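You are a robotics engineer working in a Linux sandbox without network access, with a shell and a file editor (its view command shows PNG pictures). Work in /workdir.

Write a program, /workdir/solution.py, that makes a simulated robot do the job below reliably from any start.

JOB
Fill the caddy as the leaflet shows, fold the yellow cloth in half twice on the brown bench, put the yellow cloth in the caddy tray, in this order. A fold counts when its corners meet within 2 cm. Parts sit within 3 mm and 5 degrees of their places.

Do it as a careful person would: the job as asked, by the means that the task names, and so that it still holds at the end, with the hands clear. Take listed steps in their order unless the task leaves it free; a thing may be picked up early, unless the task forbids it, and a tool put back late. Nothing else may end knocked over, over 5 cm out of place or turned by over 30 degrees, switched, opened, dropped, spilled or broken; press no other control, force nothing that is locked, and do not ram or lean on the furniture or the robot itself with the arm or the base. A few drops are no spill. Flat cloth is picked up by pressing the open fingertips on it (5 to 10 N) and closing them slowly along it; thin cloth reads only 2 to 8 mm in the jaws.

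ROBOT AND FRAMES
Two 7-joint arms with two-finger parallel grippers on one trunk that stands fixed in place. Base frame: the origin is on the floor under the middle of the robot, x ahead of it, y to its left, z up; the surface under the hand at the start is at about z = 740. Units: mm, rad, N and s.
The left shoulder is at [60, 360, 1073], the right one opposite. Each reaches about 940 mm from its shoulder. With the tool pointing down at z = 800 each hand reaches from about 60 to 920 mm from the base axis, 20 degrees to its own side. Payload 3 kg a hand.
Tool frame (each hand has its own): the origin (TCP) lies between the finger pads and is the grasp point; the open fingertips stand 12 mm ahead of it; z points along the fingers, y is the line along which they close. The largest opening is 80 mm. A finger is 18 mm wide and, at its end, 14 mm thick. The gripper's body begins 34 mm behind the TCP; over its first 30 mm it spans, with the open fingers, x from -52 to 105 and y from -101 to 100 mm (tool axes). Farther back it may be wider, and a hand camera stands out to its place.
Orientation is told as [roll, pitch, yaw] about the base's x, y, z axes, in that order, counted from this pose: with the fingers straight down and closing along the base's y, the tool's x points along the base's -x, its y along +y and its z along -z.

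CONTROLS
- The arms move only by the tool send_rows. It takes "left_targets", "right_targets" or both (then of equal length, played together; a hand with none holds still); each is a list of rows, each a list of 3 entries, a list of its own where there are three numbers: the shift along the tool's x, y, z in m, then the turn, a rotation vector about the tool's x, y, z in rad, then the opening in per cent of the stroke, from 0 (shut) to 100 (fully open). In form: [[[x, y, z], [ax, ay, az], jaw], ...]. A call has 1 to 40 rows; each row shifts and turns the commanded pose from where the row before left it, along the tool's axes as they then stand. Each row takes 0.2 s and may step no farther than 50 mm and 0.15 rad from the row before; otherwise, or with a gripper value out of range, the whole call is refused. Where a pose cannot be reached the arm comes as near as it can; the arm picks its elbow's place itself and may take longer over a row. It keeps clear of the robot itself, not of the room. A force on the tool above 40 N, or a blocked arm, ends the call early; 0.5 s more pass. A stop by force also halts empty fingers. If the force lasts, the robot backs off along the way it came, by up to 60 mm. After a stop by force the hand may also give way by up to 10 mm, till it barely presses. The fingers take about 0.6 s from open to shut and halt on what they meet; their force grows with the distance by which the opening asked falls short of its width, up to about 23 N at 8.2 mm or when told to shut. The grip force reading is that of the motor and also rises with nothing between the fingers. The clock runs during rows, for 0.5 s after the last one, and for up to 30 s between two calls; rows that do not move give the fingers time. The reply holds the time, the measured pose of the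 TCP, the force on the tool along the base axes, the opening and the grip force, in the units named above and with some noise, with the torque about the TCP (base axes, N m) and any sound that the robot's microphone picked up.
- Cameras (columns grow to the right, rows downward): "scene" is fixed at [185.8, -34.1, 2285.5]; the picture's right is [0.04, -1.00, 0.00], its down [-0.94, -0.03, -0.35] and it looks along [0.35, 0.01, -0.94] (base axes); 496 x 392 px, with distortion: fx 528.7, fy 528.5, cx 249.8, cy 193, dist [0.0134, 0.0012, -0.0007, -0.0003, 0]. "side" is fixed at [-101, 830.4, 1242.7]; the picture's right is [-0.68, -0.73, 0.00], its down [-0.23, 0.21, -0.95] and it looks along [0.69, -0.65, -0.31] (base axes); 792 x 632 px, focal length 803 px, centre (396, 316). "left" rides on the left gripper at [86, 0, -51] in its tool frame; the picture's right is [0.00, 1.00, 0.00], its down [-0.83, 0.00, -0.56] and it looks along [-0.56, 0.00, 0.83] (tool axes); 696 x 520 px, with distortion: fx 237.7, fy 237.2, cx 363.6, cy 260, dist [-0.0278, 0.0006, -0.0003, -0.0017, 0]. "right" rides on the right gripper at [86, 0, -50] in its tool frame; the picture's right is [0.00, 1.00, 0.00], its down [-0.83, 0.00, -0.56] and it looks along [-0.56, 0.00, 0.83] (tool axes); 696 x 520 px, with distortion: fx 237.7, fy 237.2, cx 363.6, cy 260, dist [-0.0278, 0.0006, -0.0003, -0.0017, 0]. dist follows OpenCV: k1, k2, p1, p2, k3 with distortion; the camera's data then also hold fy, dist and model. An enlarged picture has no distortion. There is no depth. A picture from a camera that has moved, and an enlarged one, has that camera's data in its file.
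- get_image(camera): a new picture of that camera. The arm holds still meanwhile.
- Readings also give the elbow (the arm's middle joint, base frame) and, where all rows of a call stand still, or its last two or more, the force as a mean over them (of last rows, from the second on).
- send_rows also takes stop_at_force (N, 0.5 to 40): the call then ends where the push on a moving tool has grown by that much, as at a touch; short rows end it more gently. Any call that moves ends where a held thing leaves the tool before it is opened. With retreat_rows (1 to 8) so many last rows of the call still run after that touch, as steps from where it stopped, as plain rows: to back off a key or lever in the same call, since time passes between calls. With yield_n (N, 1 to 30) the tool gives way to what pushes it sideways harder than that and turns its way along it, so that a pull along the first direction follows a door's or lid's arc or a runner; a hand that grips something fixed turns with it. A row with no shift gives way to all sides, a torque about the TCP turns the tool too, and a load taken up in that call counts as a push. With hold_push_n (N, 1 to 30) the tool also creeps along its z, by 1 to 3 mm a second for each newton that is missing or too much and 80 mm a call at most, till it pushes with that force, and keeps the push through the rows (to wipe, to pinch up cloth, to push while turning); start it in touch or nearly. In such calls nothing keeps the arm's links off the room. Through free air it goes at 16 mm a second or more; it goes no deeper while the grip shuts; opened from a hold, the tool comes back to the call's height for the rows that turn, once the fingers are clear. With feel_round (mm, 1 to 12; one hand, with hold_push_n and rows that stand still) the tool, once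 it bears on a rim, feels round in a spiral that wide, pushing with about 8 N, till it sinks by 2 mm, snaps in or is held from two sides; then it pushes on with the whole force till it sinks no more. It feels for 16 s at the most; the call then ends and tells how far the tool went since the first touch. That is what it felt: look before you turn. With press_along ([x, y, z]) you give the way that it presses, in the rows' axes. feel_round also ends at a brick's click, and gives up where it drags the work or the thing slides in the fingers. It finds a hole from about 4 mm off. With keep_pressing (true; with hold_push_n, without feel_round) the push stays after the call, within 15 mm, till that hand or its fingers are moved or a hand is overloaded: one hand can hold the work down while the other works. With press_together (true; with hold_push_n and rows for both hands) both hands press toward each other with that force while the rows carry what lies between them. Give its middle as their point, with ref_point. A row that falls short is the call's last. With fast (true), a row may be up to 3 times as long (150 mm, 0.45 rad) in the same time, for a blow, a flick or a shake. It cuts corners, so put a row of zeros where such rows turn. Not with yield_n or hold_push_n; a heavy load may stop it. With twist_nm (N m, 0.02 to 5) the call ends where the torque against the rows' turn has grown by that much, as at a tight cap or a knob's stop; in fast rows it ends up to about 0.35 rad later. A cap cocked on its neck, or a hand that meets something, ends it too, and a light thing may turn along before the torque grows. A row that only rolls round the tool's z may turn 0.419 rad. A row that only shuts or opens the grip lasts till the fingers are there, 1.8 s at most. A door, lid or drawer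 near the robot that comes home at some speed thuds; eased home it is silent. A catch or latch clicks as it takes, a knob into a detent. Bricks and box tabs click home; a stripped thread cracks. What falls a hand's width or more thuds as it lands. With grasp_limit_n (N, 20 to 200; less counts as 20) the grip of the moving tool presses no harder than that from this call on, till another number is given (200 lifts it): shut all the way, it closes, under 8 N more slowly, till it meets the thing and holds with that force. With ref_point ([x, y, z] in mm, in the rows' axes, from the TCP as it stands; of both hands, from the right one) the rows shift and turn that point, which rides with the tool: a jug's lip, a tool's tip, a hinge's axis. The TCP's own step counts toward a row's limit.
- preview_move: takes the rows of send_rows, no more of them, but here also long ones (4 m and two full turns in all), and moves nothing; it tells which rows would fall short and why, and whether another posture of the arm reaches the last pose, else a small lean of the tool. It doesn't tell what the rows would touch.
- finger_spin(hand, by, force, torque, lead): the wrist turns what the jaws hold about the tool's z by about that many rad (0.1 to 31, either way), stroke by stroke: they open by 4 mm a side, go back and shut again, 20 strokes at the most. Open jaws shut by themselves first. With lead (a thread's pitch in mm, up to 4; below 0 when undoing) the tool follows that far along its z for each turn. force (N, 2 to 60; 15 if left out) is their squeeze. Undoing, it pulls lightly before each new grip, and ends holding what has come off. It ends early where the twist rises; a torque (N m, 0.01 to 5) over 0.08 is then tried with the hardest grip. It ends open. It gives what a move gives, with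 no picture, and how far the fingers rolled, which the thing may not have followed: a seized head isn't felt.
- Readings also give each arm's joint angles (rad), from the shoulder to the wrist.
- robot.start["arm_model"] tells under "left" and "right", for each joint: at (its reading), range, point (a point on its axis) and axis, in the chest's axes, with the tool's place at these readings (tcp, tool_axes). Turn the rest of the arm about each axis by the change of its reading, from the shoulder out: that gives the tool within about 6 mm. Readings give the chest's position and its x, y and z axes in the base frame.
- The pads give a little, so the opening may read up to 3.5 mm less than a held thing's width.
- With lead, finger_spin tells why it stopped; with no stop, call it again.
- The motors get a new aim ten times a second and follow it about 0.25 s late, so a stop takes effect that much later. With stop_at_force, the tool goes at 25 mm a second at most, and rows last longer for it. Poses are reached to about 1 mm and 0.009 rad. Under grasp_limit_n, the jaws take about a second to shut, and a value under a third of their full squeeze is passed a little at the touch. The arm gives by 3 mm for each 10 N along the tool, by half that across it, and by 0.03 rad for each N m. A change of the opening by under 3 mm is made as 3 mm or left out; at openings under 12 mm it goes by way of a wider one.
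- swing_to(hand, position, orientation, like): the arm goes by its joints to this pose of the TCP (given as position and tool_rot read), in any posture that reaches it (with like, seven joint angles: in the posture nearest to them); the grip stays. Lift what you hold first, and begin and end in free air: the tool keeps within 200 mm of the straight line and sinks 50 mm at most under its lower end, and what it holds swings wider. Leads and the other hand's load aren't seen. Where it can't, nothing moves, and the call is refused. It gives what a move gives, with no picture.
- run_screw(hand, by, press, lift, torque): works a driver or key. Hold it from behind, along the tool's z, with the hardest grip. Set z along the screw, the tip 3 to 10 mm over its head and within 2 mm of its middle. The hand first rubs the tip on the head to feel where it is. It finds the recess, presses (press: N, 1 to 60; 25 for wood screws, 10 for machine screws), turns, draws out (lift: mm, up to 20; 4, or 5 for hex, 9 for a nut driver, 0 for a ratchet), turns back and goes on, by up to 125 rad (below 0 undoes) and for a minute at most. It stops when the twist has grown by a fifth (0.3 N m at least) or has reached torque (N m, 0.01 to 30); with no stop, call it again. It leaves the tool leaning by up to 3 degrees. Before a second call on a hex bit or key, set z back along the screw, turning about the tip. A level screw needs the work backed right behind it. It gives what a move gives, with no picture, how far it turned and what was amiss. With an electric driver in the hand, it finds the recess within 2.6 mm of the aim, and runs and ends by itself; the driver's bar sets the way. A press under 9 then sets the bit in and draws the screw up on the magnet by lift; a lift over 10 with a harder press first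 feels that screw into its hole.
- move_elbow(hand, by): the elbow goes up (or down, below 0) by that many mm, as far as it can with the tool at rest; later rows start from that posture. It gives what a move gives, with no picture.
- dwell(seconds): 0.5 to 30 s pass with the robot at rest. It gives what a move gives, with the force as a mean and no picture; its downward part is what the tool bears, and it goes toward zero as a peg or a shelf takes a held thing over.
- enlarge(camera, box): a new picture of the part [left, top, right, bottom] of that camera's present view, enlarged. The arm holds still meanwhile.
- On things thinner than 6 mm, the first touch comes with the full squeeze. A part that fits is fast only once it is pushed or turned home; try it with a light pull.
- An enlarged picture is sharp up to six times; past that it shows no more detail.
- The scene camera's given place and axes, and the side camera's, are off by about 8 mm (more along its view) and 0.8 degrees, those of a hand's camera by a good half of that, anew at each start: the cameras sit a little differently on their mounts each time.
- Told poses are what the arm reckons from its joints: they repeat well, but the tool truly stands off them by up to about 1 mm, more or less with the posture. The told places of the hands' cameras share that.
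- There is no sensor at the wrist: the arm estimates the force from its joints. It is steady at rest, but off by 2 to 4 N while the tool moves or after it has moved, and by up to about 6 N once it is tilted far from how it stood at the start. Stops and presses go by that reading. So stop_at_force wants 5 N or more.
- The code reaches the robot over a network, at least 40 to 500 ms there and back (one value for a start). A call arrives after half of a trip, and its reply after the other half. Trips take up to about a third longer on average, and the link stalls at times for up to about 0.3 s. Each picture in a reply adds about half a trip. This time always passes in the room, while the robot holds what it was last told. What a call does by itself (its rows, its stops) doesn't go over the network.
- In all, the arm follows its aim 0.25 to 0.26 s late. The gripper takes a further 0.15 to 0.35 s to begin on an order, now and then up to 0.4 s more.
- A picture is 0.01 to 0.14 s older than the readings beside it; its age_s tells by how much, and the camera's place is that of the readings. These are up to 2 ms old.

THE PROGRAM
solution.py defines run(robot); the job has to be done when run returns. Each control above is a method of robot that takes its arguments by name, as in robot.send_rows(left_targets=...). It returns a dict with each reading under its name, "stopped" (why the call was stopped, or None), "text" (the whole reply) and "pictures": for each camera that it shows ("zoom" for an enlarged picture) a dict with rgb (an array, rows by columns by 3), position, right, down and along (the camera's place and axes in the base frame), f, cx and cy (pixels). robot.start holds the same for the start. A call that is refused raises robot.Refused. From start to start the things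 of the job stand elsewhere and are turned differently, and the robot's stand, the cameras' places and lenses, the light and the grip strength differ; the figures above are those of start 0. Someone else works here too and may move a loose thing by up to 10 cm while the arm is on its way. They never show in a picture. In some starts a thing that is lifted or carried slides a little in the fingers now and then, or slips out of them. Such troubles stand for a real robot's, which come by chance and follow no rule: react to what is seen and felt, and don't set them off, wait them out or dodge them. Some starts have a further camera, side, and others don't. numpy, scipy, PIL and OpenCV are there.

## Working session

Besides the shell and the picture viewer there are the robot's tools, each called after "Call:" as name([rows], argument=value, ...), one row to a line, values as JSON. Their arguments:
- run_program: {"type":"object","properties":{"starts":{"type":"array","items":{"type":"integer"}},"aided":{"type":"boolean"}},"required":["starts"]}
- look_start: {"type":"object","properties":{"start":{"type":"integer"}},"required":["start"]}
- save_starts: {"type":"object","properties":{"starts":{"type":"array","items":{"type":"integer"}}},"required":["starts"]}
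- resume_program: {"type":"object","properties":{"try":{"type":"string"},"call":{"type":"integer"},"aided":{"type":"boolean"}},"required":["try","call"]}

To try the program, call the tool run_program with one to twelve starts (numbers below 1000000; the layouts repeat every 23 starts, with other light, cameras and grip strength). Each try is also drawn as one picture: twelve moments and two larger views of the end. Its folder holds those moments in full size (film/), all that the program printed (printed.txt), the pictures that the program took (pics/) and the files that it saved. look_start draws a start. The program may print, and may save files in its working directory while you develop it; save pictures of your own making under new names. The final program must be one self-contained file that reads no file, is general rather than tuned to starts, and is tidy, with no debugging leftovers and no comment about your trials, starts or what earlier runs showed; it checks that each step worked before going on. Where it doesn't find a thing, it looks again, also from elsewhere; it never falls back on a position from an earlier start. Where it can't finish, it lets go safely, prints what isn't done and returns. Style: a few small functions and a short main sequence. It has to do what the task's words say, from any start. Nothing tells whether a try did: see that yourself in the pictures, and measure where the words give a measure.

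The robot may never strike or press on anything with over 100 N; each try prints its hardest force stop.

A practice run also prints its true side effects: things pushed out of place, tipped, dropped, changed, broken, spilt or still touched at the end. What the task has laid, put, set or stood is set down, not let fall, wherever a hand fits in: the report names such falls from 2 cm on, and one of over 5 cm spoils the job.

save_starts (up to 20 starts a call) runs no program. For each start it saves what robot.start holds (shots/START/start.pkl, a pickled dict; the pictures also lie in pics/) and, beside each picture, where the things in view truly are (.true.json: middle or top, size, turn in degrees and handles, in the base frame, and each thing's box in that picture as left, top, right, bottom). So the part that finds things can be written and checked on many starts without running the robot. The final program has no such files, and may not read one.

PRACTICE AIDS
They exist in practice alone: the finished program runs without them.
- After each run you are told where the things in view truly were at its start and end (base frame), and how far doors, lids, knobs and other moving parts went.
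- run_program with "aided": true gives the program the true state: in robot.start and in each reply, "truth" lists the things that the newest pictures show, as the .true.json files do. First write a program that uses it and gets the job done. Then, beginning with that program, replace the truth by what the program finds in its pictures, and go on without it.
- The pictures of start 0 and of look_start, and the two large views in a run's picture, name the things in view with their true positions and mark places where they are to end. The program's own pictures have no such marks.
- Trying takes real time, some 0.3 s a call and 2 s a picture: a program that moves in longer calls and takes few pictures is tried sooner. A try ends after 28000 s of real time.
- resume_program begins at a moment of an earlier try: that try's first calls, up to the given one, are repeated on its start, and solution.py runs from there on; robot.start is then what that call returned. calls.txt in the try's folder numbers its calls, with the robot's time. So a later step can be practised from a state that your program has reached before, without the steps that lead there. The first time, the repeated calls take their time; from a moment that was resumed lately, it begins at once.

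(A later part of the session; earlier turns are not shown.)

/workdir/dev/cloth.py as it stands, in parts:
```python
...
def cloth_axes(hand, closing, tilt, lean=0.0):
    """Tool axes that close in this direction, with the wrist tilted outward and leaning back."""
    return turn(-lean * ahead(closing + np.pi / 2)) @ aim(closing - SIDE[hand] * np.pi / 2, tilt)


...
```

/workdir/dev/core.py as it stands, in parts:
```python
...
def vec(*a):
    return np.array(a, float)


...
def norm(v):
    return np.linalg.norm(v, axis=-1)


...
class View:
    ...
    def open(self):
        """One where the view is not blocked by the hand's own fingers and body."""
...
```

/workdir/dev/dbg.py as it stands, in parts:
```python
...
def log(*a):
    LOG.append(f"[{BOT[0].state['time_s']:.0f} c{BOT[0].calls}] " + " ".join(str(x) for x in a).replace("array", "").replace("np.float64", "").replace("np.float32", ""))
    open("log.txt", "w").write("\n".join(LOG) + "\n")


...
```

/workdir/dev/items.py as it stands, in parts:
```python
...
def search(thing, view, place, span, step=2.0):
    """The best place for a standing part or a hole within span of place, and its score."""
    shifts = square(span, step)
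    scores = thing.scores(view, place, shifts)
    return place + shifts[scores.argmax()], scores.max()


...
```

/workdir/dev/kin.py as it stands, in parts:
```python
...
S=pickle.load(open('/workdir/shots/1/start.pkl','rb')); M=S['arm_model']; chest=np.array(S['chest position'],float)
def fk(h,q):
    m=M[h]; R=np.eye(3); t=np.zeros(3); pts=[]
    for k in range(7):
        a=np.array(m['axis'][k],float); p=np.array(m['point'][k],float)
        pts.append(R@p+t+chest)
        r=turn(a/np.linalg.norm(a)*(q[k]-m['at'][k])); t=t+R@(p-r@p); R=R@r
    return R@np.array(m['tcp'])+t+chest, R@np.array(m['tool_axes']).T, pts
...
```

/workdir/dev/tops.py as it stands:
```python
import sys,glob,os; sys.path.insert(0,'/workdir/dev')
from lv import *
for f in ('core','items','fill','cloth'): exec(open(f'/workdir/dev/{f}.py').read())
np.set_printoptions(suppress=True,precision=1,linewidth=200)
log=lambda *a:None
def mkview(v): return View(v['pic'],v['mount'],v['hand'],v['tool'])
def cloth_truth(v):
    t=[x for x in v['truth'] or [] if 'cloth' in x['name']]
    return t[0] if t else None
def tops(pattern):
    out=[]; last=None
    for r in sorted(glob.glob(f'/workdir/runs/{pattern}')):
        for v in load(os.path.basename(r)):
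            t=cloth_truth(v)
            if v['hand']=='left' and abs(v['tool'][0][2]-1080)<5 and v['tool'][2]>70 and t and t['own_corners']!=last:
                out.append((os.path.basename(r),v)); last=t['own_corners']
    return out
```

```bash
cd /workdir; cat dev/t6.py; cat dev/mont.py; for s in 24 41 28 33 26 36 30 44; do grep -h -B9 "STATE first_fold" runs/060_start$s/log.txt | grep -h "STATE first\|pinched\|AT" | sed -e 's/ open [0-9].*//' -e 's/^\[[0-9]* /[/' -e 's/\], \[/|/g' -e 's/, / /g' -e "s/^/$s/"| cut -c1-150; done
```

```text
# montage of the SEEN views of runs, with the grips that followed
from t4 import *
import re
ims=[]; cols=int(sys.argv[2]) if len(sys.argv)>2 else 7
for r in sorted(g for a in sys.argv[1].split(',') for g in glob.glob(f'/workdir/runs/{a}')):
    name=os.path.basename(r); V={v['call']:v for v in load(name)}
    lines=open(r+'/log.txt').read().split('\n'); row=[]; last=None
    seen=[i for i,l in enumerate(lines) if ' SEEN ' in l]
    for i,j in zip(seen,seen[1:]+[len(lines)]):
        c=int(re.search(r' c(\d+)\]',lines[i]).group(1)); v=V[c]; t=cloth_truth(v); part='\n'.join(lines[i:j])
        if 'pinched' not in part and j!=len(lines): continue
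        view=mkview(v); o=Outline(view,vec(700,view.eye[1],0))
        g=re.findall(r'AT (.*)',part); pairs=[]
        if g:
            n=[float(x) for x in re.findall(r'-?\d+\.?\d*',g[-1])]
            pairs=[(vec(*n[k:k+2],0)-33*vec(*n[k+2:k+4],0),vec(*n[k:k+2],0)+33*vec(*n[k+2:k+4],0)) for k in range(0,len(n),4)]
        p=re.search(r'pinched \[(.*?)\]',part); s=re.search(r'stretched (\d+)',part)
        im=draw(view,t,f"{name[9:]} c{c} {o.area/SIZE**2:.2f}",pairs,o)
        cv2.putText(im,(p.group(1) if p else '')+(' s'+s.group(1) if s else '')+(' one' if 'shake' in part else '')+(' T!' if 'TROUBLE' in part else ''),(5,410),0,.85,(255,255,255),2)
        row.append(im)
    ims+=row+[0*row[0]]*(-len(row)%cols if len(sys.argv)>3 else 0)
mont(ims,'/workdir/dev/m.png',cols,1900//max(cols,7))
import sys, cv2, numpy as np
def mont(files,out,cols=3,w=640):
    ims=[cv2.imread(f) if isinstance(f,str) else f for f in files]
    ims=[cv2.resize(i,(w,int(i.shape[0]*w/i.shape[1])),interpolation=cv2.INTER_CUBIC if w>i.shape[1] else cv2.INTER_AREA) for i in ims]
    rows=[]
    for k in range(0,len(ims),cols):
        r=ims[k:k+cols]; h=max(i.shape[0] for i in r)
        r=[np.pad(i,((0,h-i.shape[0]),(0,0),(0,0))) for i in r]
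        r+= [np.zeros((h,w,3),np.uint8)]*(cols-len(r))
        rows.append(np.hstack(r))
    cv2.imwrite(out,np.vstack(rows))
if __name__=='__main__':
    mont(sys.argv[4:],sys.argv[1],int(sys.argv[2]),int(sys.argv[3]))
24[c93] AT 692 361 1.00 -0.06 675 92 1.00 -0.06
24[c97] pinched [2.7 2.7] TRUE [[568 61 741|729 67 744|750 378 742|556 374 741]]
24[c108] STATE first_fold -> open_out 0 HALF 24 MISS 324 [[482 232 720|499 249 722|806 242 741|791 249 743]]
41[c174] AT 679 134 1.00 -0.01 676 -135 1.00 -0.01
41[c179] pinched [2.4 2.4] TRUE [[541 -156 741|734 -156 743|734 153 743|546 158 741]]
41[c190] STATE first_fold -> second_fold 0 HALF 14 MISS 310 [[496 211 729|507 203 719|806 194 741|806 199 742]]
41[c205] STATE first_fold -> second_fold 0 HALF 9 MISS 310 [[538 212 742|531 207 741|841 197 741|841 202 743]]
33[c129] AT 650 256 1.00 0.02 657 -14 1.00 0.02
33[c133] pinched [2.6 2.6] TRUE [[522 -42 741|711 -32 744|705 277 743|511 273 742]]
33[c144] STATE first_fold -> open_out 0 HALF 6 MISS 263 [[512 208 685|513 205 682|775 206 741|771 211 744]]
26[c125] AT 676 132 1.00 0.02 681 -134 1.00 0.02
26[c129] pinched [2.5 2.8] TRUE [[734 157 742|735 -157 743|549 -163 741|541 146 746]]
26[c142] STATE first_fold -> second_fold 0 HALF 14 MISS 317 [[810 186 741|499 208 727|494 208 731|801 197 748]]
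26[c148] STATE first_fold -> second_fold 0 HALF 14 MISS 317 [[810 186 741|499 208 727|494 208 731|801 197 748]]
26[c207] AT 697 135 1.00 -0.05 683 -132 1.00 -0.05
26[c211] pinched [2.5 2.8] TRUE [[550 -151 741|563 160 741|754 149 746|737 -157 743]]
26[c222] STATE first_fold -> second_fold 0 HALF 15 MISS 319 [[495 211 732|804 196 742|813 184 742|502 208 730]]
36[c184] AT 683 344 1.00 0.03 692 70 1.00 0.03
36[c189] pinched [2.6 2.6] TRUE [[556 42 741|747 63 756|735 366 743|553 351 746]]
36[c200] STATE first_fold -> second_fold 0 HALF 17 MISS 321 [[498 258 729|503 253 731|818 233 741|803 240 751]]
30[c113] AT 677 134 1.00 -0.01 674 -134 1.00 -0.01
30[c117] pinched [2.3 2.3] TRUE [[542 -159 743|542 153 741|736 155 743|730 -158 744]]
30[c128] STATE first_fold -> open_out 0 HALF 5 MISS 311 [[492 214 724|798 209 743|803 207 741|494 213 718]]
30[c190] AT 679 142 1.00 -0.03 671 -131 1.00 -0.03
30[c194] pinched [2.6 2.3] TRUE [[729 -155 745|737 157 747|544 163 741|532 -150 742]]
30[c205] STATE first_fold -> second_fold 0 HALF 3 MISS 312 [[492 213 721|801 208 741|804 208 743|493 216 728]]
44[c226] AT 680 257 1.00 0.01 684 -10 1.00 0.01
44[c230] pinched [2.4 2.4] TRUE [[543 279 741|551 -34 741|740 -32 743|732 282 745]]
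44[c241] STATE first_fold -> open_out 0 HALF 7 MISS 308 [[803 210 743|500 208 721|495 203 713|800 206 741]]
```

```bash
cd /workdir/dev; cat t4.py | head -20; python t6.py '060_start28,060_start33,060_start44' 11 rows
```

```text
from tops import *
import time
def draw(view,t,title,pairs=(),o=None,marks=()):
    x0,y0=np.round((o.middle if o else t['centre'])[:2])
    g=grid(np.arange(x0+210,x0-210,-1.),np.arange(y0+210,y0-210,-1.)).reshape(420,420,3)+741*UP
    im=sample(view.rgb,view.pixels(g))[...,::-1].copy()
    P=lambda q:(int(y0+210-q[1]),int(x0+210-q[0]))
    if t:
        for k,c in enumerate(t['own_corners']):
            cv2.circle(im,P(view.on_level(view.pixels(np.array([c])),741)[0]),7,(0,0,255) if c[2]<746 else (255,0,0),2)
    if o:
        for p,f in o.tips(): cv2.circle(im,P(p),2+int(3*f),(0,0,0),-1)
    for k,p in enumerate(pairs): cv2.line(im,P(p[-2]),P(p[-1]),(0,120,0) if k==0 else (255,255,255),3 if k==0 else 1)
    for m in marks: cv2.circle(im,P(m),6,(0,120,0),-1)
    cv2.putText(im,title,(5,24),0,.85,(0,0,255),2)
    return im
if __name__=='__main__':
    ims=[]
    for r,v in tops('00[89]_*')[:48]:
        view=mkview(v); t=cloth_truth(v); t0=time.time()
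```

View /workdir/dev/m.png

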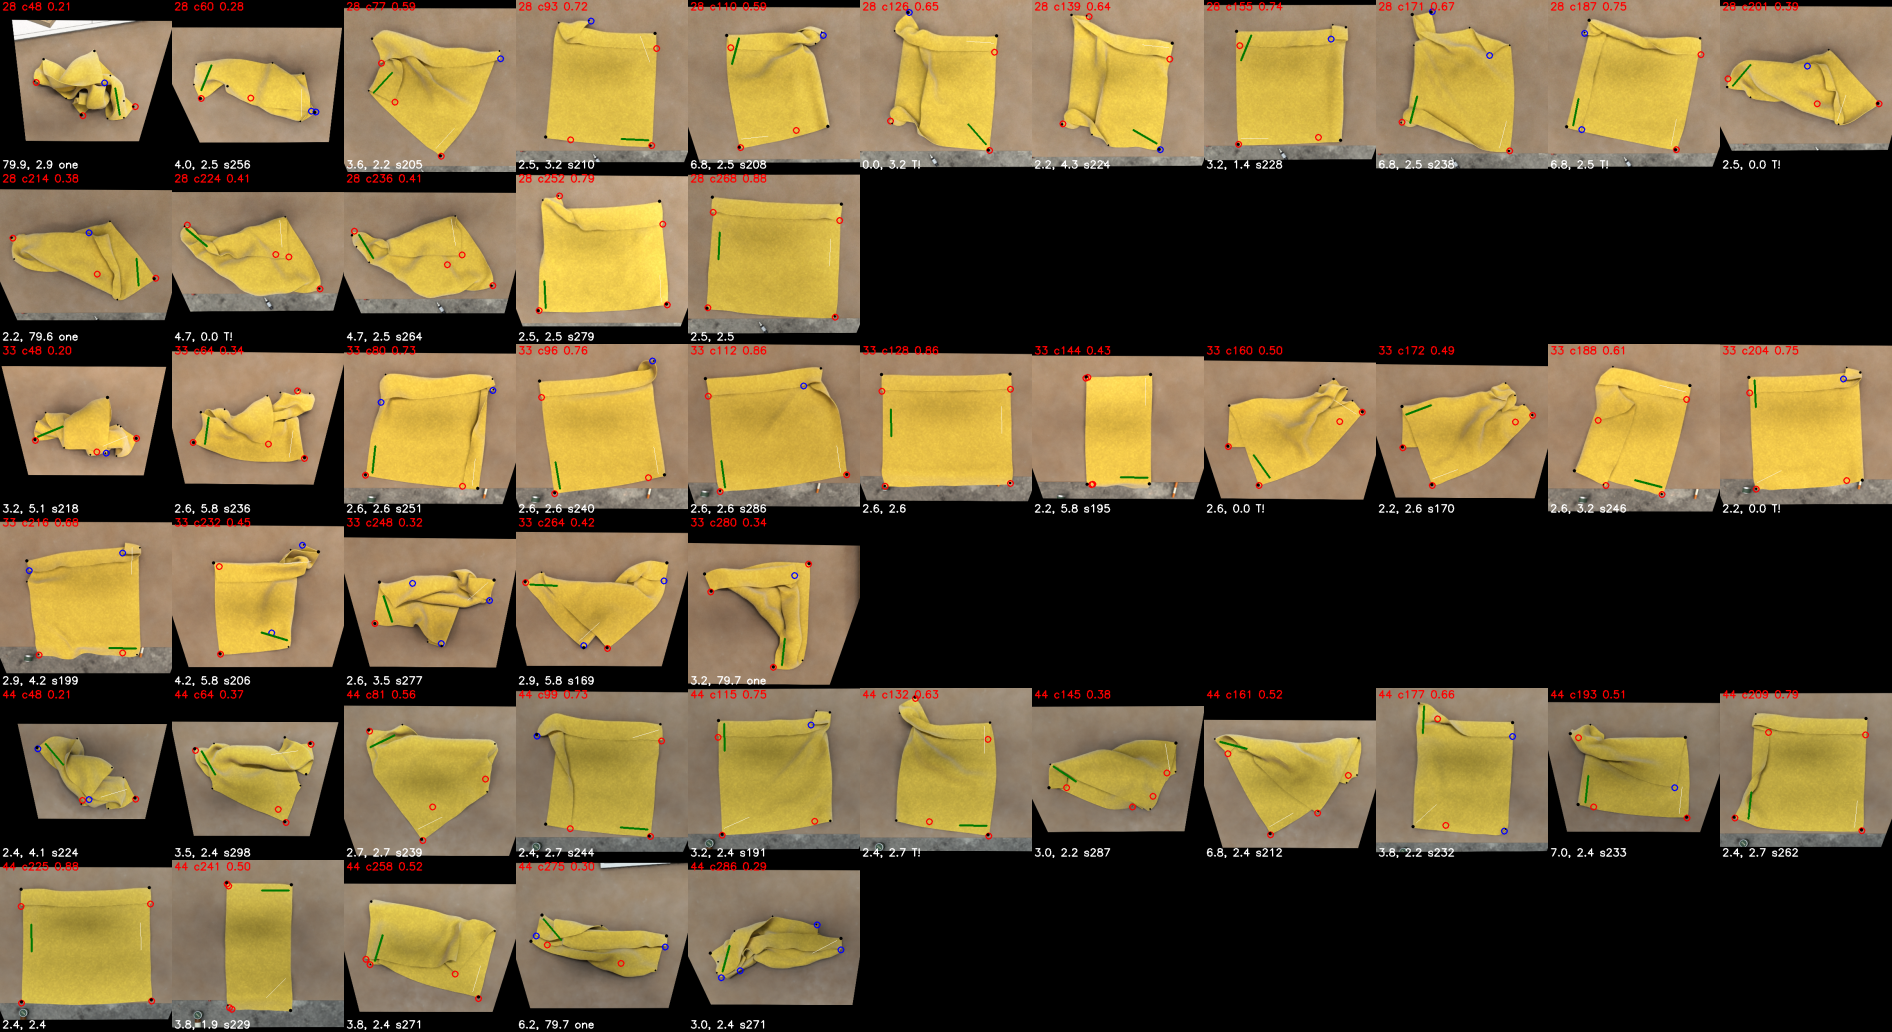

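```bash
cd /workdir; cat > dev/f1.py <<'EOF'
# fold-1 diagnosis: offsets between paired corners at hang / swung / rest
import re,sys,glob,numpy as np
for r in sorted(glob.glob(f'/workdir/runs/{sys.argv[1]}')):
    L=open(r+'/log.txt').read().split('\n')
    C=lambda l:np.array(eval(re.search(r'(\[\[-?\d+, -?\d+, -?\d+\].*?\]\])',l).group(1)))
    for i,l in enumerate(L):
        if 'STATE' in l and '-> first_fold' in l:
            c=C(l); o=np.argsort(c[:,0]); near=sorted(o[:2],key=lambda k:-c[k,1]); far=sorted(o[2:],key=lambda k:-c[k,1])
            out=f"{r[-7:]} c{l.split()[1][1:-1]} "
            for m in L[i+1:i+16]:
                if ' AT ' in m:
                    a=[float(x) for x in m.split()[3:]]; out+=f"pinch {a[0]-c[near[0],0]:.0f},{a[4]-c[near[1],0]:.0f} "
                for key in (' hang ',' swung ',' STATE '):
                    if key in m and '[[' in m:
                        d=C(m); out+=f"{key}L{(d[near[0]]-d[far[0]]).tolist()} R{(d[near[1]]-d[far[1]]).tolist()}"
                if 'STATE' in m: break
            print(out.replace(', ',','))
EOF
python dev/f1.py '060_*'; python dev/f1.py '054_*'
```

```text
start24 c92 pinch 150,157  hang L[-9,-13,0] R[-3,-15,30] swung L[-14,7,2] R[-20,-16,8] STATE L[-15,7,2] R[-17,-17,-2]
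start26 c124 pinch 155,156  hang L[-29,-6,-2] R[-16,-2,5] swung L[-10,11,7] R[-5,0,3] STATE L[-9,11,7] R[-5,0,4]
start26 c206 pinch 155,158  hang L[-7,-6,-3] R[-17,-3,2] swung L[-9,15,-1] R[-7,3,2] STATE L[-9,12,0] R[-7,3,2]
start28 c268 pinch 152,158  hang L[-35,-1,-4] R[-5,-3,2] swung L[-6,12,0] R[-1,6,2]
start30 c112 pinch 156,159  hang L[-14,-7,0] R[-27,4,1] swung L[-5,2,2] R[-1,1,7] STATE L[-5,2,2] R[-2,1,6]
start30 c189 pinch 156,157  hang L[-1,0,2] R[-3,1,0] swung L[2,0,2] R[3,3,4] STATE L[3,0,2] R[1,3,7]
start30 c290 pinch 158,157  hang L[-19,0,-1] R[-9,1,0] swung L[-2,3,1] R[-3,4,5]
start33 c128 pinch 157,157  hang L[-26,-1,0] R[-5,-6,-1] swung L[-3,5,3] R[-1,4,2] STATE L[-4,5,3] R[-1,3,3]
start36 c183 pinch 157,155  hang L[-21,-9,3] R[1,-10,-1] swung L[-14,7,7] R[-6,4,-1] STATE L[-15,7,10] R[-5,5,-2]
start41 c173 pinch 154,155  hang L[-9,2,1] R[-19,-1,-1] swung L[-1,5,1] R[-9,8,11] STATE L[0,5,1] R[-11,8,10]
start44 c225 pinch 159,158  hang L[-28,5,-3] R[-7,7,2] swung L[4,4,2] R[6,5,6] STATE L[3,4,2] R[5,5,8]
```

```bash
cd /workdir; python - <<'EOF'
import re,sys,glob,numpy as np
for r in sorted(glob.glob('/workdir/runs/060_*')):
    L=open(r+'/log.txt').read().split('\n')
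    C=lambda l:np.array(eval(re.search(r'(\[\[-?\d+, -?\d+, -?\d+\].*?\]\])',l).group(1)),float)
    for i,l in enumerate(L):
        if 'STATE' in l and '-> first_fold' in l:
            c=C(l); o=np.argsort(c[:,0]); near=sorted(o[:2],key=lambda k:-c[k,1]); far=sorted(o[2:],key=lambda k:-c[k,1])
            out=f"{r[-7:]} "
            for m in L[i:i+8]:
                if '[[' in m and ('STATE' in m or 'pinched' in m):
                    d=C(m)[:,:2]; e=d[near[0]]-d[near[1]]; n=np.linalg.norm(e); e/=n; f=np.array([e[1],-e[0]])
                    out+=f"| near {n:.0f} x {d[near[0],0]:.0f},{d[near[1],0]:.0f} L {(d[far[0]]-d[near[0]])@f:.0f},{(d[far[0]]-d[near[0]])@e:.0f} R {(d[far[1]]-d[near[1]])@f:.0f},{(d[far[1]]-d[near[1]])@e:.0f} "
                if ' AT ' in m:
                    a=np.array([float(x) for x in m.split()[3:]]); out+=f"| at {(a[:2]-d[near[0]])@f:.0f},{(a[:2]-d[near[0]])@e:.0f} {(a[4:6]-d[near[1]])@f:.0f},{(a[4:6]-d[near[1]])@e:.0f}"
            print(out)
EOF
cat dev/kin.py; grep -h -B3 -A3 "out of reach\|SHORT" runs/060_start26/log.txt | cut -c1-330 | head -14
```

```text
start24 | near 317 x 542,518 L 236,2 R 236,8 | at 152,-22 155,26| near 313 x 556,568 L 194,-3 R 161,-0 
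start26 | near 312 x 521,525 L 237,4 R 233,3 | at 155,-20 156,26| near 309 x 541,549 L 193,6 R 186,1 
start26 | near 313 x 542,525 L 231,-1 R 236,4 | at 156,-21 157,26| near 311 x 563,550 L 191,-3 R 187,2 
start28 | near 312 x 544,522 L 233,3 R 235,7 | at 154,-16 157,24| near 307 x 561,545 L 195,3 R 190,2 
start30 | near 313 x 521,515 L 236,5 R 237,1 | at 156,-19 159,26| near 312 x 542,542 L 194,2 R 188,1 
start30 | near 316 x 523,514 L 235,1 R 239,3 | at 157,-18 156,25| near 313 x 544,532 L 193,1 R 197,3 
start30 | near 317 x 514,521 L 239,-0 R 236,2 | at 158,-21 158,25| near 315 x 536,544 L 192,0 R 190,2 
start33 | near 317 x 493,500 L 233,-3 R 230,2 | at 157,-23 158,24| near 315 x 511,522 L 194,-3 R 189,3 
start36 | near 311 x 526,537 L 232,9 R 231,15 | at 157,-12 156,26| near 309 x 553,556 L 182,13 R 191,19 
start41 | near 315 x 525,521 L 234,-2 R 236,1 | at 154,-22 155,24| near 314 x 546,541 L 188,-2 R 193,3 
start44 | near 317 x 521,526 L 235,-3 R 235,-1 | at 159,-27 158,24| near 313 x 543,551 L 189,-2 R 189,-3 
import pickle,sys; sys.path.insert(0,'/workdir')
import numpy as np
from solution import *
S=pickle.load(open('/workdir/shots/1/start.pkl','rb')); M=S['arm_model']; chest=np.array(S['chest position'],float)
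def fk(h,q):
    m=M[h]; R=np.eye(3); t=np.zeros(3); pts=[]
    for k in range(7):
        a=np.array(m['axis'][k],float); p=np.array(m['point'][k],float)
        pts.append(R@p+t+chest)
        r=turn(a/np.linalg.norm(a)*(q[k]-m['at'][k])); t=t+R@(p-r@p); R=R@r
    return R@np.array(m['tcp'])+t+chest, R@np.array(m['tool_axes']).T, pts
def ik(h,pos,axes,n=60,seed=0):
    lo,hi=np.array(M[h]['range']).T; rng=np.random.default_rng(seed); out=[]
    for _ in range(n):
        def f(q):
            p,R,_=fk(h,q); return np.r_[(p-pos)/100,Rotation.from_matrix(axes.T@R).as_rotvec()*3]
        r=least_squares(f,rng.uniform(lo,hi),bounds=(lo,hi),max_nfev=60)
        if r.cost<1e-5: out.append((min((r.x-lo).min(),(hi-r.x).min()),r.x,fk(h,r.x)[2][3]))
    return sorted(out,key=lambda o:-o[0])
if __name__=='__main__':
    np.set_printoptions(precision=2,suppress=True,linewidth=200)
    print(M['left']['range']); print(fk('left',S['left_joint angles'])[:2],S['left_position'])
    for h,y in (('left',242),('right',138),('left',60),('right',-45)):
        for lean in (0.7,1.05):
            a=cloth_axes(h,0,0.15,lean)
            for m,q,e in ik(h,vec(490,y,740)-12*a[:,2],a,24)[:4]: print(h,y,lean,round(m,2),q,e.round())
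[376 c142] STATE first_fold -> second_fold 0 HALF 14 MISS 317 [[810, 186, 741], [499, 208, 727], [494, 208, 731], [801, 197, 748]]
[376 c142] depth [18.55 15.37]
[381 c144] still 0.9987971 1221
[381 c144] TROUBLE the edge of the cloth is out of reach [63.9, 63.9] TRUE [[810, 186, 741], [499, 208, 727], [494, 208, 731], [801, 197, 748]] open 0.51 top 757.0
[392 c148] SEEN 0.51 True TRUE [[810, 186, 741], [499, 208, 727], [494, 208, 731], [801, 197, 748]] open 0.51 top 757.0
[392 c148] oblong [150.73 308.41 155.35 308.39] 1.058
[392 c148] STATE first_fold -> second_fold 0 HALF 14 MISS 317 [[810, 186, 741], [499, 208, 727], [494, 208, 731], [801, 197, 748]]
[392 c148] depth [17.68 15.63]
[398 c150] still 1.0 1216
[404 c152] SHORT {'left': (([489.3, 190.7, 739.8]), ([527.36, 191.47, 739.86])), 'right': (([484.4,  85. , 740.7]), ([527.36,  84.94, 739.86]))} ['(row 1: the arm would meet the other arm; short by 6.0 mm and 0.0 rad)']
[404 c152] TROUBLE a hand did not get there: None [63.9, 63.9] TRUE [[810, 186, 741], [499, 208, 727], [494, 208, 731], [801, 197, 748]] open 0.51 top 757.0
[418 c158] SEEN 0.51 True TRUE [[810, 186, 741], [499, 208, 727], [494, 208, 731], [801, 197, 748]] open 0.51 top 757.0
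[418 c158] STATE None -> open_out 0 HALF 14 MISS 317 [[810, 186, 741], [499, 208, 727], [494, 208, 731], [801, 197, 748]]
```

```bash
cd /workdir/dev; cat > k2.py <<'EOF'
from kin import *
np.set_printoptions(precision=2,suppress=True,linewidth=200)
print(np.array(M['left']['range']).T, np.array(M['right']['range']).T)
def best(h,pos,axes,q0):
    lo,hi=np.array(M[h]['range']).T
    def f(q):
        p,R,_=fk(h,q); m=np.minimum(q-lo,hi-q)
        return np.r_[(p-pos)/5,Rotation.from_matrix(axes.T@R).as_rotvec()*50,np.exp(-4*m)]
    r=least_squares(f,q0,max_nfev=40); q=r.x; m=np.minimum(q-lo,hi-q)
    return m.min(),m.argmin()+1,q,fk(h,q)[2][3]
for h,ys in (('left',(60,140,240,320,400)),('right',(-140,-45,40,140))):
    for y in ys:
        out=f"{h} {y}: "
        for tilt in (-0.15,0,0.15,0.3):
            a=cloth_axes(h,0,tilt,0.7); m,j,q,e=best(h,vec(490,y,735)-12*a[:,2],a,np.array(S[h+'_joint angles']))
            out+=f"| {m:.2f} j{j} "
            if tilt==0.15: keep=q,e
        print(out,keep[0],keep[1].round())
EOF
time python k2.py
```

```text
[[-2.86 -1.73 -2.86  0.1  -2.86 -0.58 -3.65]
 [ 2.86  1.73  2.86  3.04  2.86  3.12  2.08]] [[-2.86 -1.73 -2.86  0.1  -2.86 -0.58 -3.65]
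 [ 2.86  1.73  2.86  3.04  2.86  3.12  2.08]]
left 60: | 0.43 j6 | 0.14 j6 | -0.08 j6 | -0.25 j6  [ 1.45  0.96 -0.69  2.48  0.   -0.65 -0.48] [ 147.   73. 1202.]
left 140: | 0.16 j6 | -0.06 j6 | -0.25 j6 | -0.38 j6  [ 1.2   0.9  -0.58  2.59  0.   -0.82 -0.68] [ 208.  106. 1215.]
left 240: | -0.11 j6 | -0.28 j6 | -0.37 j6 | -0.37 j6  [ 0.46  0.76 -0.15  2.68 -0.   -0.95 -1.24] [ 313.  248. 1246.]
left 320: | -0.28 j6 | -0.37 j6 | -0.37 j6 | -0.28 j6  [-0.5   0.84  0.46  2.71 -0.   -0.95 -1.92] [ 326.  465. 1230.]
left 400: | -0.37 j6 | -0.37 j6 | -0.28 j6 | -0.10 j6  [-1.08  0.99  0.72  2.72 -0.   -0.85 -2.39] [ 249.  597. 1193.]
right -140: | 0.68 j4 | -0.06 j6 | -0.25 j6 | -0.35 j6  [ 1.2   0.9  -0.58  2.59  0.   -0.82 -0.68] [ 208. -106. 1215.]
right -45: | 0.82 j4 | 0.18 j6 | -0.04 j6 | -0.23 j6  [ 1.49  0.97 -0.7   2.46  0.   -0.62 -0.45] [ 138.  -70. 1200.]
right 40: | 1.00 j4 | 0.68 j6 | 0.16 j6 | -0.05 j6  [ 1.61  1.01 -0.73  2.29  0.01 -0.41 -0.35] [ 105.  -58. 1189.]
right 140: | 0.76 j2 | 0.92 j2 | 0.52 j2 | 0.18 j6  [ 1.77  1.21 -0.71  1.83  1.4  -0.03 -1.48] [  51.  -38. 1127.]
real	0m2.005s
user	0m2.070s
sys	0m0.068s
```

```bash
cd /workdir/dev; cat > k2.py <<'EOF'
from kin import *
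np.set_printoptions(precision=2,suppress=True,linewidth=200)
def best(h,pos,axes,q0):
    lo,hi=np.array(M[h]['range']).T
    def f(q):
        p,R,_=fk(h,q); m=np.minimum(q-lo,hi-q)
        return np.r_[(p-pos)/5,Rotation.from_matrix(axes.T@R).as_rotvec()*50,np.exp(-4*m)]
    r=least_squares(f,q0,max_nfev=50); q=r.x; m=np.minimum(q-lo,hi-q)
    return (m.min() if norm(r.fun[:6])<0.3 else -9),m.argmin()+1,q,fk(h,q)[2][3]
rng=np.random.default_rng(0)
if __name__=='__main__':
  for h,ys in (('left',(140,240,380)),('right',(-45,100))):
    lo,hi=np.array(M[h]['range']).T
    for y in ys:
        for tilt in (0,0.2):
            a=cloth_axes(h,0,tilt,0.7); seen=[]
            for m,j,q,e in sorted((best(h,vec(490,y,735)-12*a[:,2],a,rng.uniform(lo,hi)) for _ in range(24)),key=lambda o:-o[0]):
                if m>0 and all(norm(e-s)>40 for s in seen): seen.append(e); print(h,y,tilt,f"{m:.2f} j{j}",q,e.round())
EOF
time python k2.py
```

```text
left 140 0 0.49 j5 [-0.01  0.57  0.47  2.41 -2.37  0.66  1.06] [ 293.  325. 1300.]
left 140 0 0.47 j5 [-0.48  0.79  0.86  2.46 -2.4   0.89  0.79] [ 322.  425. 1257.]
left 140 0 0.24 j3 [-2.04 -0.62  2.62  2.3  -2.57  0.3   1.72] [ 206.  163. 1289.]
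left 140 0.2 0.19 j5 [-0.72  0.95  0.94  2.47 -2.67  0.79  0.74] [ 319.  497. 1218.]
left 140 0.2 0.16 j5 [ 2.02  1.37 -1.01  2.43  2.7   0.65 -2.65] [ -15.   43. 1095.]
left 240 0 0.25 j5 [-0.77  0.74  0.86  2.56 -2.62  0.79  0.78] [ 286.  491. 1269.]
left 240 0 0.25 j5 [ 2.25 -0.85 -2.21  2.57 -2.62  0.85  0.66] [ 281.  527. 1246.]
left 240 0 0.19 j5 [-1.2  -1.39  2.16  2.51  2.67  0.6  -2.68] [  10.   37. 1085.]
left 240 0 0.01 j5 [-2.37 -0.51  2.75  2.45 -2.85  0.44  1.75] [ 241.  228. 1311.]
left 240 0.2 0.08 j5 [ 1.78  1.21 -1.    2.58  2.78  0.82 -3.03] [  62.   41. 1143.]
left 380 0 0.09 j5 [-1.62 -1.24  2.14  2.63  2.77  0.86 -3.21] [ 144.   50. 1134.]
left 380 0 0.09 j5 [ 1.47 -1.3  -2.15  2.61 -2.77  0.79 -0.09] [  96.  682. 1115.]
left 380 0.2 0.19 j5 [ 1.35 -1.43 -2.19  2.53 -2.67  0.54 -0.38] [  55.  686. 1069.]
left 380 0.2 0.19 j5 [ 1.37  1.15 -1.04  2.67  2.67  1.13 -3.35] [ 190.   74. 1163.]
left 380 0.2 0.17 j5 [-0.4   0.47  0.25  2.52  2.69  0.52  1.76] [ 265.  423. 1320.]
left 380 0.2 0.09 j5 [ 2.42 -0.54 -2.62  2.5   2.77  0.46  1.54] [ 254.  477. 1308.]
right -45 0 0.52 j2 [ 1.88  1.21 -0.85  2.11  2.25  0.1  -2.31] [  24.  -41. 1135.]
right -45 0 0.29 j1 [ 2.57 -1.32 -2.01  2.36 -2.41  1.32  0.47] [ 365. -467. 1119.]
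right -45 0 0.18 j6 [ 1.64  1.   -0.8   2.44  0.01 -0.4  -0.35] [  97.  -59. 1195.]
right -45 0 0.05 j3 [-2.81 -0.61 -2.81  2.25 -2.11  0.63  1.  ] [ 284. -254. 1286.]
right -45 0.2 0.39 j5 [-0.13  0.75  0.69  2.3  -2.48  0.69  1.02] [ 326. -342. 1261.]
right -45 0.2 0.31 j5 [-1.12 -1.33  2.15  2.23  2.56  0.44 -2.49] [ -17.  -44. 1103.]
right -45 0.2 0.02 j3 [-2.83 -0.61 -2.84  2.25 -2.51  0.52  1.31] [ 286. -262. 1287.]
right 100 0 0.97 j2 [ 0.73  0.75  0.15  1.93 -1.69  0.6   0.79] [ 257. -167. 1247.]
right 100 0 0.80 j2 [ 0.22  0.93  0.72  1.95 -1.93  0.95  0.7 ] [ 332. -244. 1212.]
right 100 0 0.52 j2 [-1.29 -1.21  2.33  1.99  0.96  0.06 -1.02] [  29.  -40. 1131.]
right 100 0 0.17 j1 [-2.69 -0.82 -2.68  1.94 -1.81  0.77  0.75] [ 297. -205. 1236.]
right 100 0 0.02 j7 [ 1.61  1.28 -0.87  1.41 -2.82 -0.43 -3.63] [ 110.  -40. 1114.]
right 100 0.2 0.79 j5 [ 0.66  0.75  0.17  1.94 -2.08  0.46  1.08] [ 268. -181. 1249.]
right 100 0.2 0.48 j2 [-1.29 -1.25  2.32  1.84  2.11  0.09 -2.13] [  31.  -38. 1119.]
right 100 0.2 0.23 j6 [ 1.61  1.04 -0.7   2.15  0.03 -0.35 -0.34] [ 103.  -54. 1180.]
right 100 0.2 0.14 j1 [-2.72 -0.8  -2.72  1.97 -2.11  0.59  0.97] [ 301. -216. 1241.]
real	0m12.611s
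user	0m12.509s
sys	0m0.079s
```

```bash
cd /workdir/dev; cat > k3.py <<'EOF'
from k2 import *
for lean in (0.55,0.7):
  print('lean',lean,'tilts -0.45..0.6')
  for h,ys in (('left',(135,205,255,310,355)),('right',(-145,-75,-25,75))):
    for y in ys:
        out=f"{h:5} {y:4}: "
        for tilt in (-0.45,-0.3,-0.15,0,0.15,0.3,0.45,0.6):
            a=cloth_axes(h,0,tilt,lean); p=vec(490,y,735)-12*a[:,2]
            m,j,q,e=best(h,p,a,np.array(S[h+'_joint angles']))
            m2,j2,q2,e2=best(h,p,a,vec(-0.3,0.7,0.6,2.4,-2.4,0.7,1.0))
            out+=f"| {m:5.2f} {e[1]:4.0f} {m2:5.2f} "
        print(out)
EOF
time python k3.py
```

```text
lean 0.55 tilts -0.45..0.6
left   135: |  0.75  247  0.75 |  0.64   48  0.70 |  0.67   51  0.69 | -9.00  304  0.66 | -9.00  330  0.46 | -9.00  260  0.32 | -9.00  386  0.25 | -9.00  495  0.23 
left   205: |  0.64  245  0.64 |  0.32   78  0.63 |  0.12  110  0.63 | -0.06  158  0.51 | -9.00  365  0.37 | -9.00  369  0.30 | -9.00  494  0.29 | -0.04  569  0.31 
left   255: |  0.60  198  0.59 |  0.20   94  0.58 |  0.01  133  0.57 | -9.00  204  0.43 | -9.00  318  0.34 | -9.00  450  0.32 | -9.00  551  0.35 |  0.06  608  0.37 
left   310: |  0.26   86  0.56 |  0.06  115  0.57 | -9.00  175  0.48 | -9.00  277  0.37 | -9.00  411  0.34 | -9.00  525  0.37 |  0.01  596  0.44 |  0.20  634  0.45 
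left   355: |  0.15   95  0.54 | -0.04  143  0.53 | -9.00  226  0.41 | -9.00  352  0.35 | -9.00  480  0.36 | -0.06  569  0.43 |  0.12  620  0.50 |  0.31  641  0.52 
right -145: |  0.73 -272  0.73 |  0.69 -239  0.69 |  0.70 -239  0.68 |  0.06 -123  0.64 | -9.00 -178  0.44 | -9.00 -274  0.31 | -9.00 -402  0.25 | -9.00 -507  0.24 
right  -75: |  0.87 -249  0.87 |  0.81 -241  0.81 |  0.78 -242  0.77 |  0.22 -100  0.76 |  0.02 -131  0.57 | -9.00 -190  0.38 | -9.00 -293  0.25 | -9.00 -415  0.19 
right  -25: |  0.98 -188  0.99 |  0.91 -215  0.91 |  0.86 -277  0.87 |  0.87 -202  0.86 |  0.12 -110  0.68 | -0.05 -150  0.45 | -9.00 -227  0.28 | -9.00 -342  0.18 
right   75: |  0.91 -126  0.91 |  0.97 -147  0.93 |  0.93 -210  0.96 |  0.99 -202  0.99 |  0.34  -84  0.98 |  0.14 -102  0.65 | -0.03 -139  0.40 | -9.00 -212  0.22 
lean 0.7 tilts -0.45..0.6
left   135: |  0.72  145  0.73 |  0.71  149  0.68 |  0.18   58  0.66 | -0.05   70  0.50 | -9.00  103  0.27 | -9.00  345  0.09 | -9.00  401  0.03 | -9.00  530  0.04 
left   205: |  0.63  168  0.62 |  0.22   55  0.59 | -0.01   65  0.56 | -9.00   95  0.33 | -9.00  178  0.14 | -9.00  407  0.06 | -9.00  535  0.08 | -9.00  600  0.14 
left   255: |  0.61  148  0.57 |  0.08   58  0.56 | -9.00   80  0.42 | -9.00  136  0.22 | -9.00  286  0.09 | -9.00  492  0.08 | -9.00  593  0.14 | -0.06  634  0.19 
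left   310: |  0.15   54  0.53 | -0.08   71  0.50 | -9.00  113  0.28 | -9.00  227  0.12 | -9.00  440  0.09 | -9.00  580  0.15 | -9.00  635  0.24 |  0.10  658  0.27 
left   355: |  0.02   62  0.53 | -9.00   92  0.38 | -9.00  166  0.18 | -9.00  346  0.09 | -9.00  538  0.13 | -9.00  621  0.22 | -0.01  654  0.31 |  0.23  667  0.36 
right -145: |  0.71 -209  0.71 |  0.67 -232  0.67 |  0.68 -214  0.65 | -0.07  -72  0.48 | -9.00 -110  0.25 | -9.00 -220  0.08 | -9.00 -424  0.03 | -9.00 -542  0.05 
right  -75: |  0.85 -201  0.85 |  0.79 -195  0.79 |  0.78 -186  0.75 |  0.10  -62  0.67 | -9.00  -77  0.40 | -9.00 -122  0.18 | -9.00 -258  0.04 | -9.00 -443 -0.01 
right  -25: |  0.97 -174  0.97 |  0.90 -187  0.90 |  0.86 -188  0.85 |  0.23  -58  0.83 |  0.00  -66  0.52 | -9.00  -90  0.27 | -9.00 -167  0.08 | -9.00 -348 -0.01 
right   75: |  0.90 -120  0.82 |  0.81 -208  0.95 |  0.99 -163  0.99 |  1.00 -181  1.01 |  0.25  -55  0.82 |  0.03  -62  0.49 | -9.00  -85  0.23 | -9.00 -163  0.04 
real	0m13.624s
user	0m13.459s
sys	0m0.091s
```

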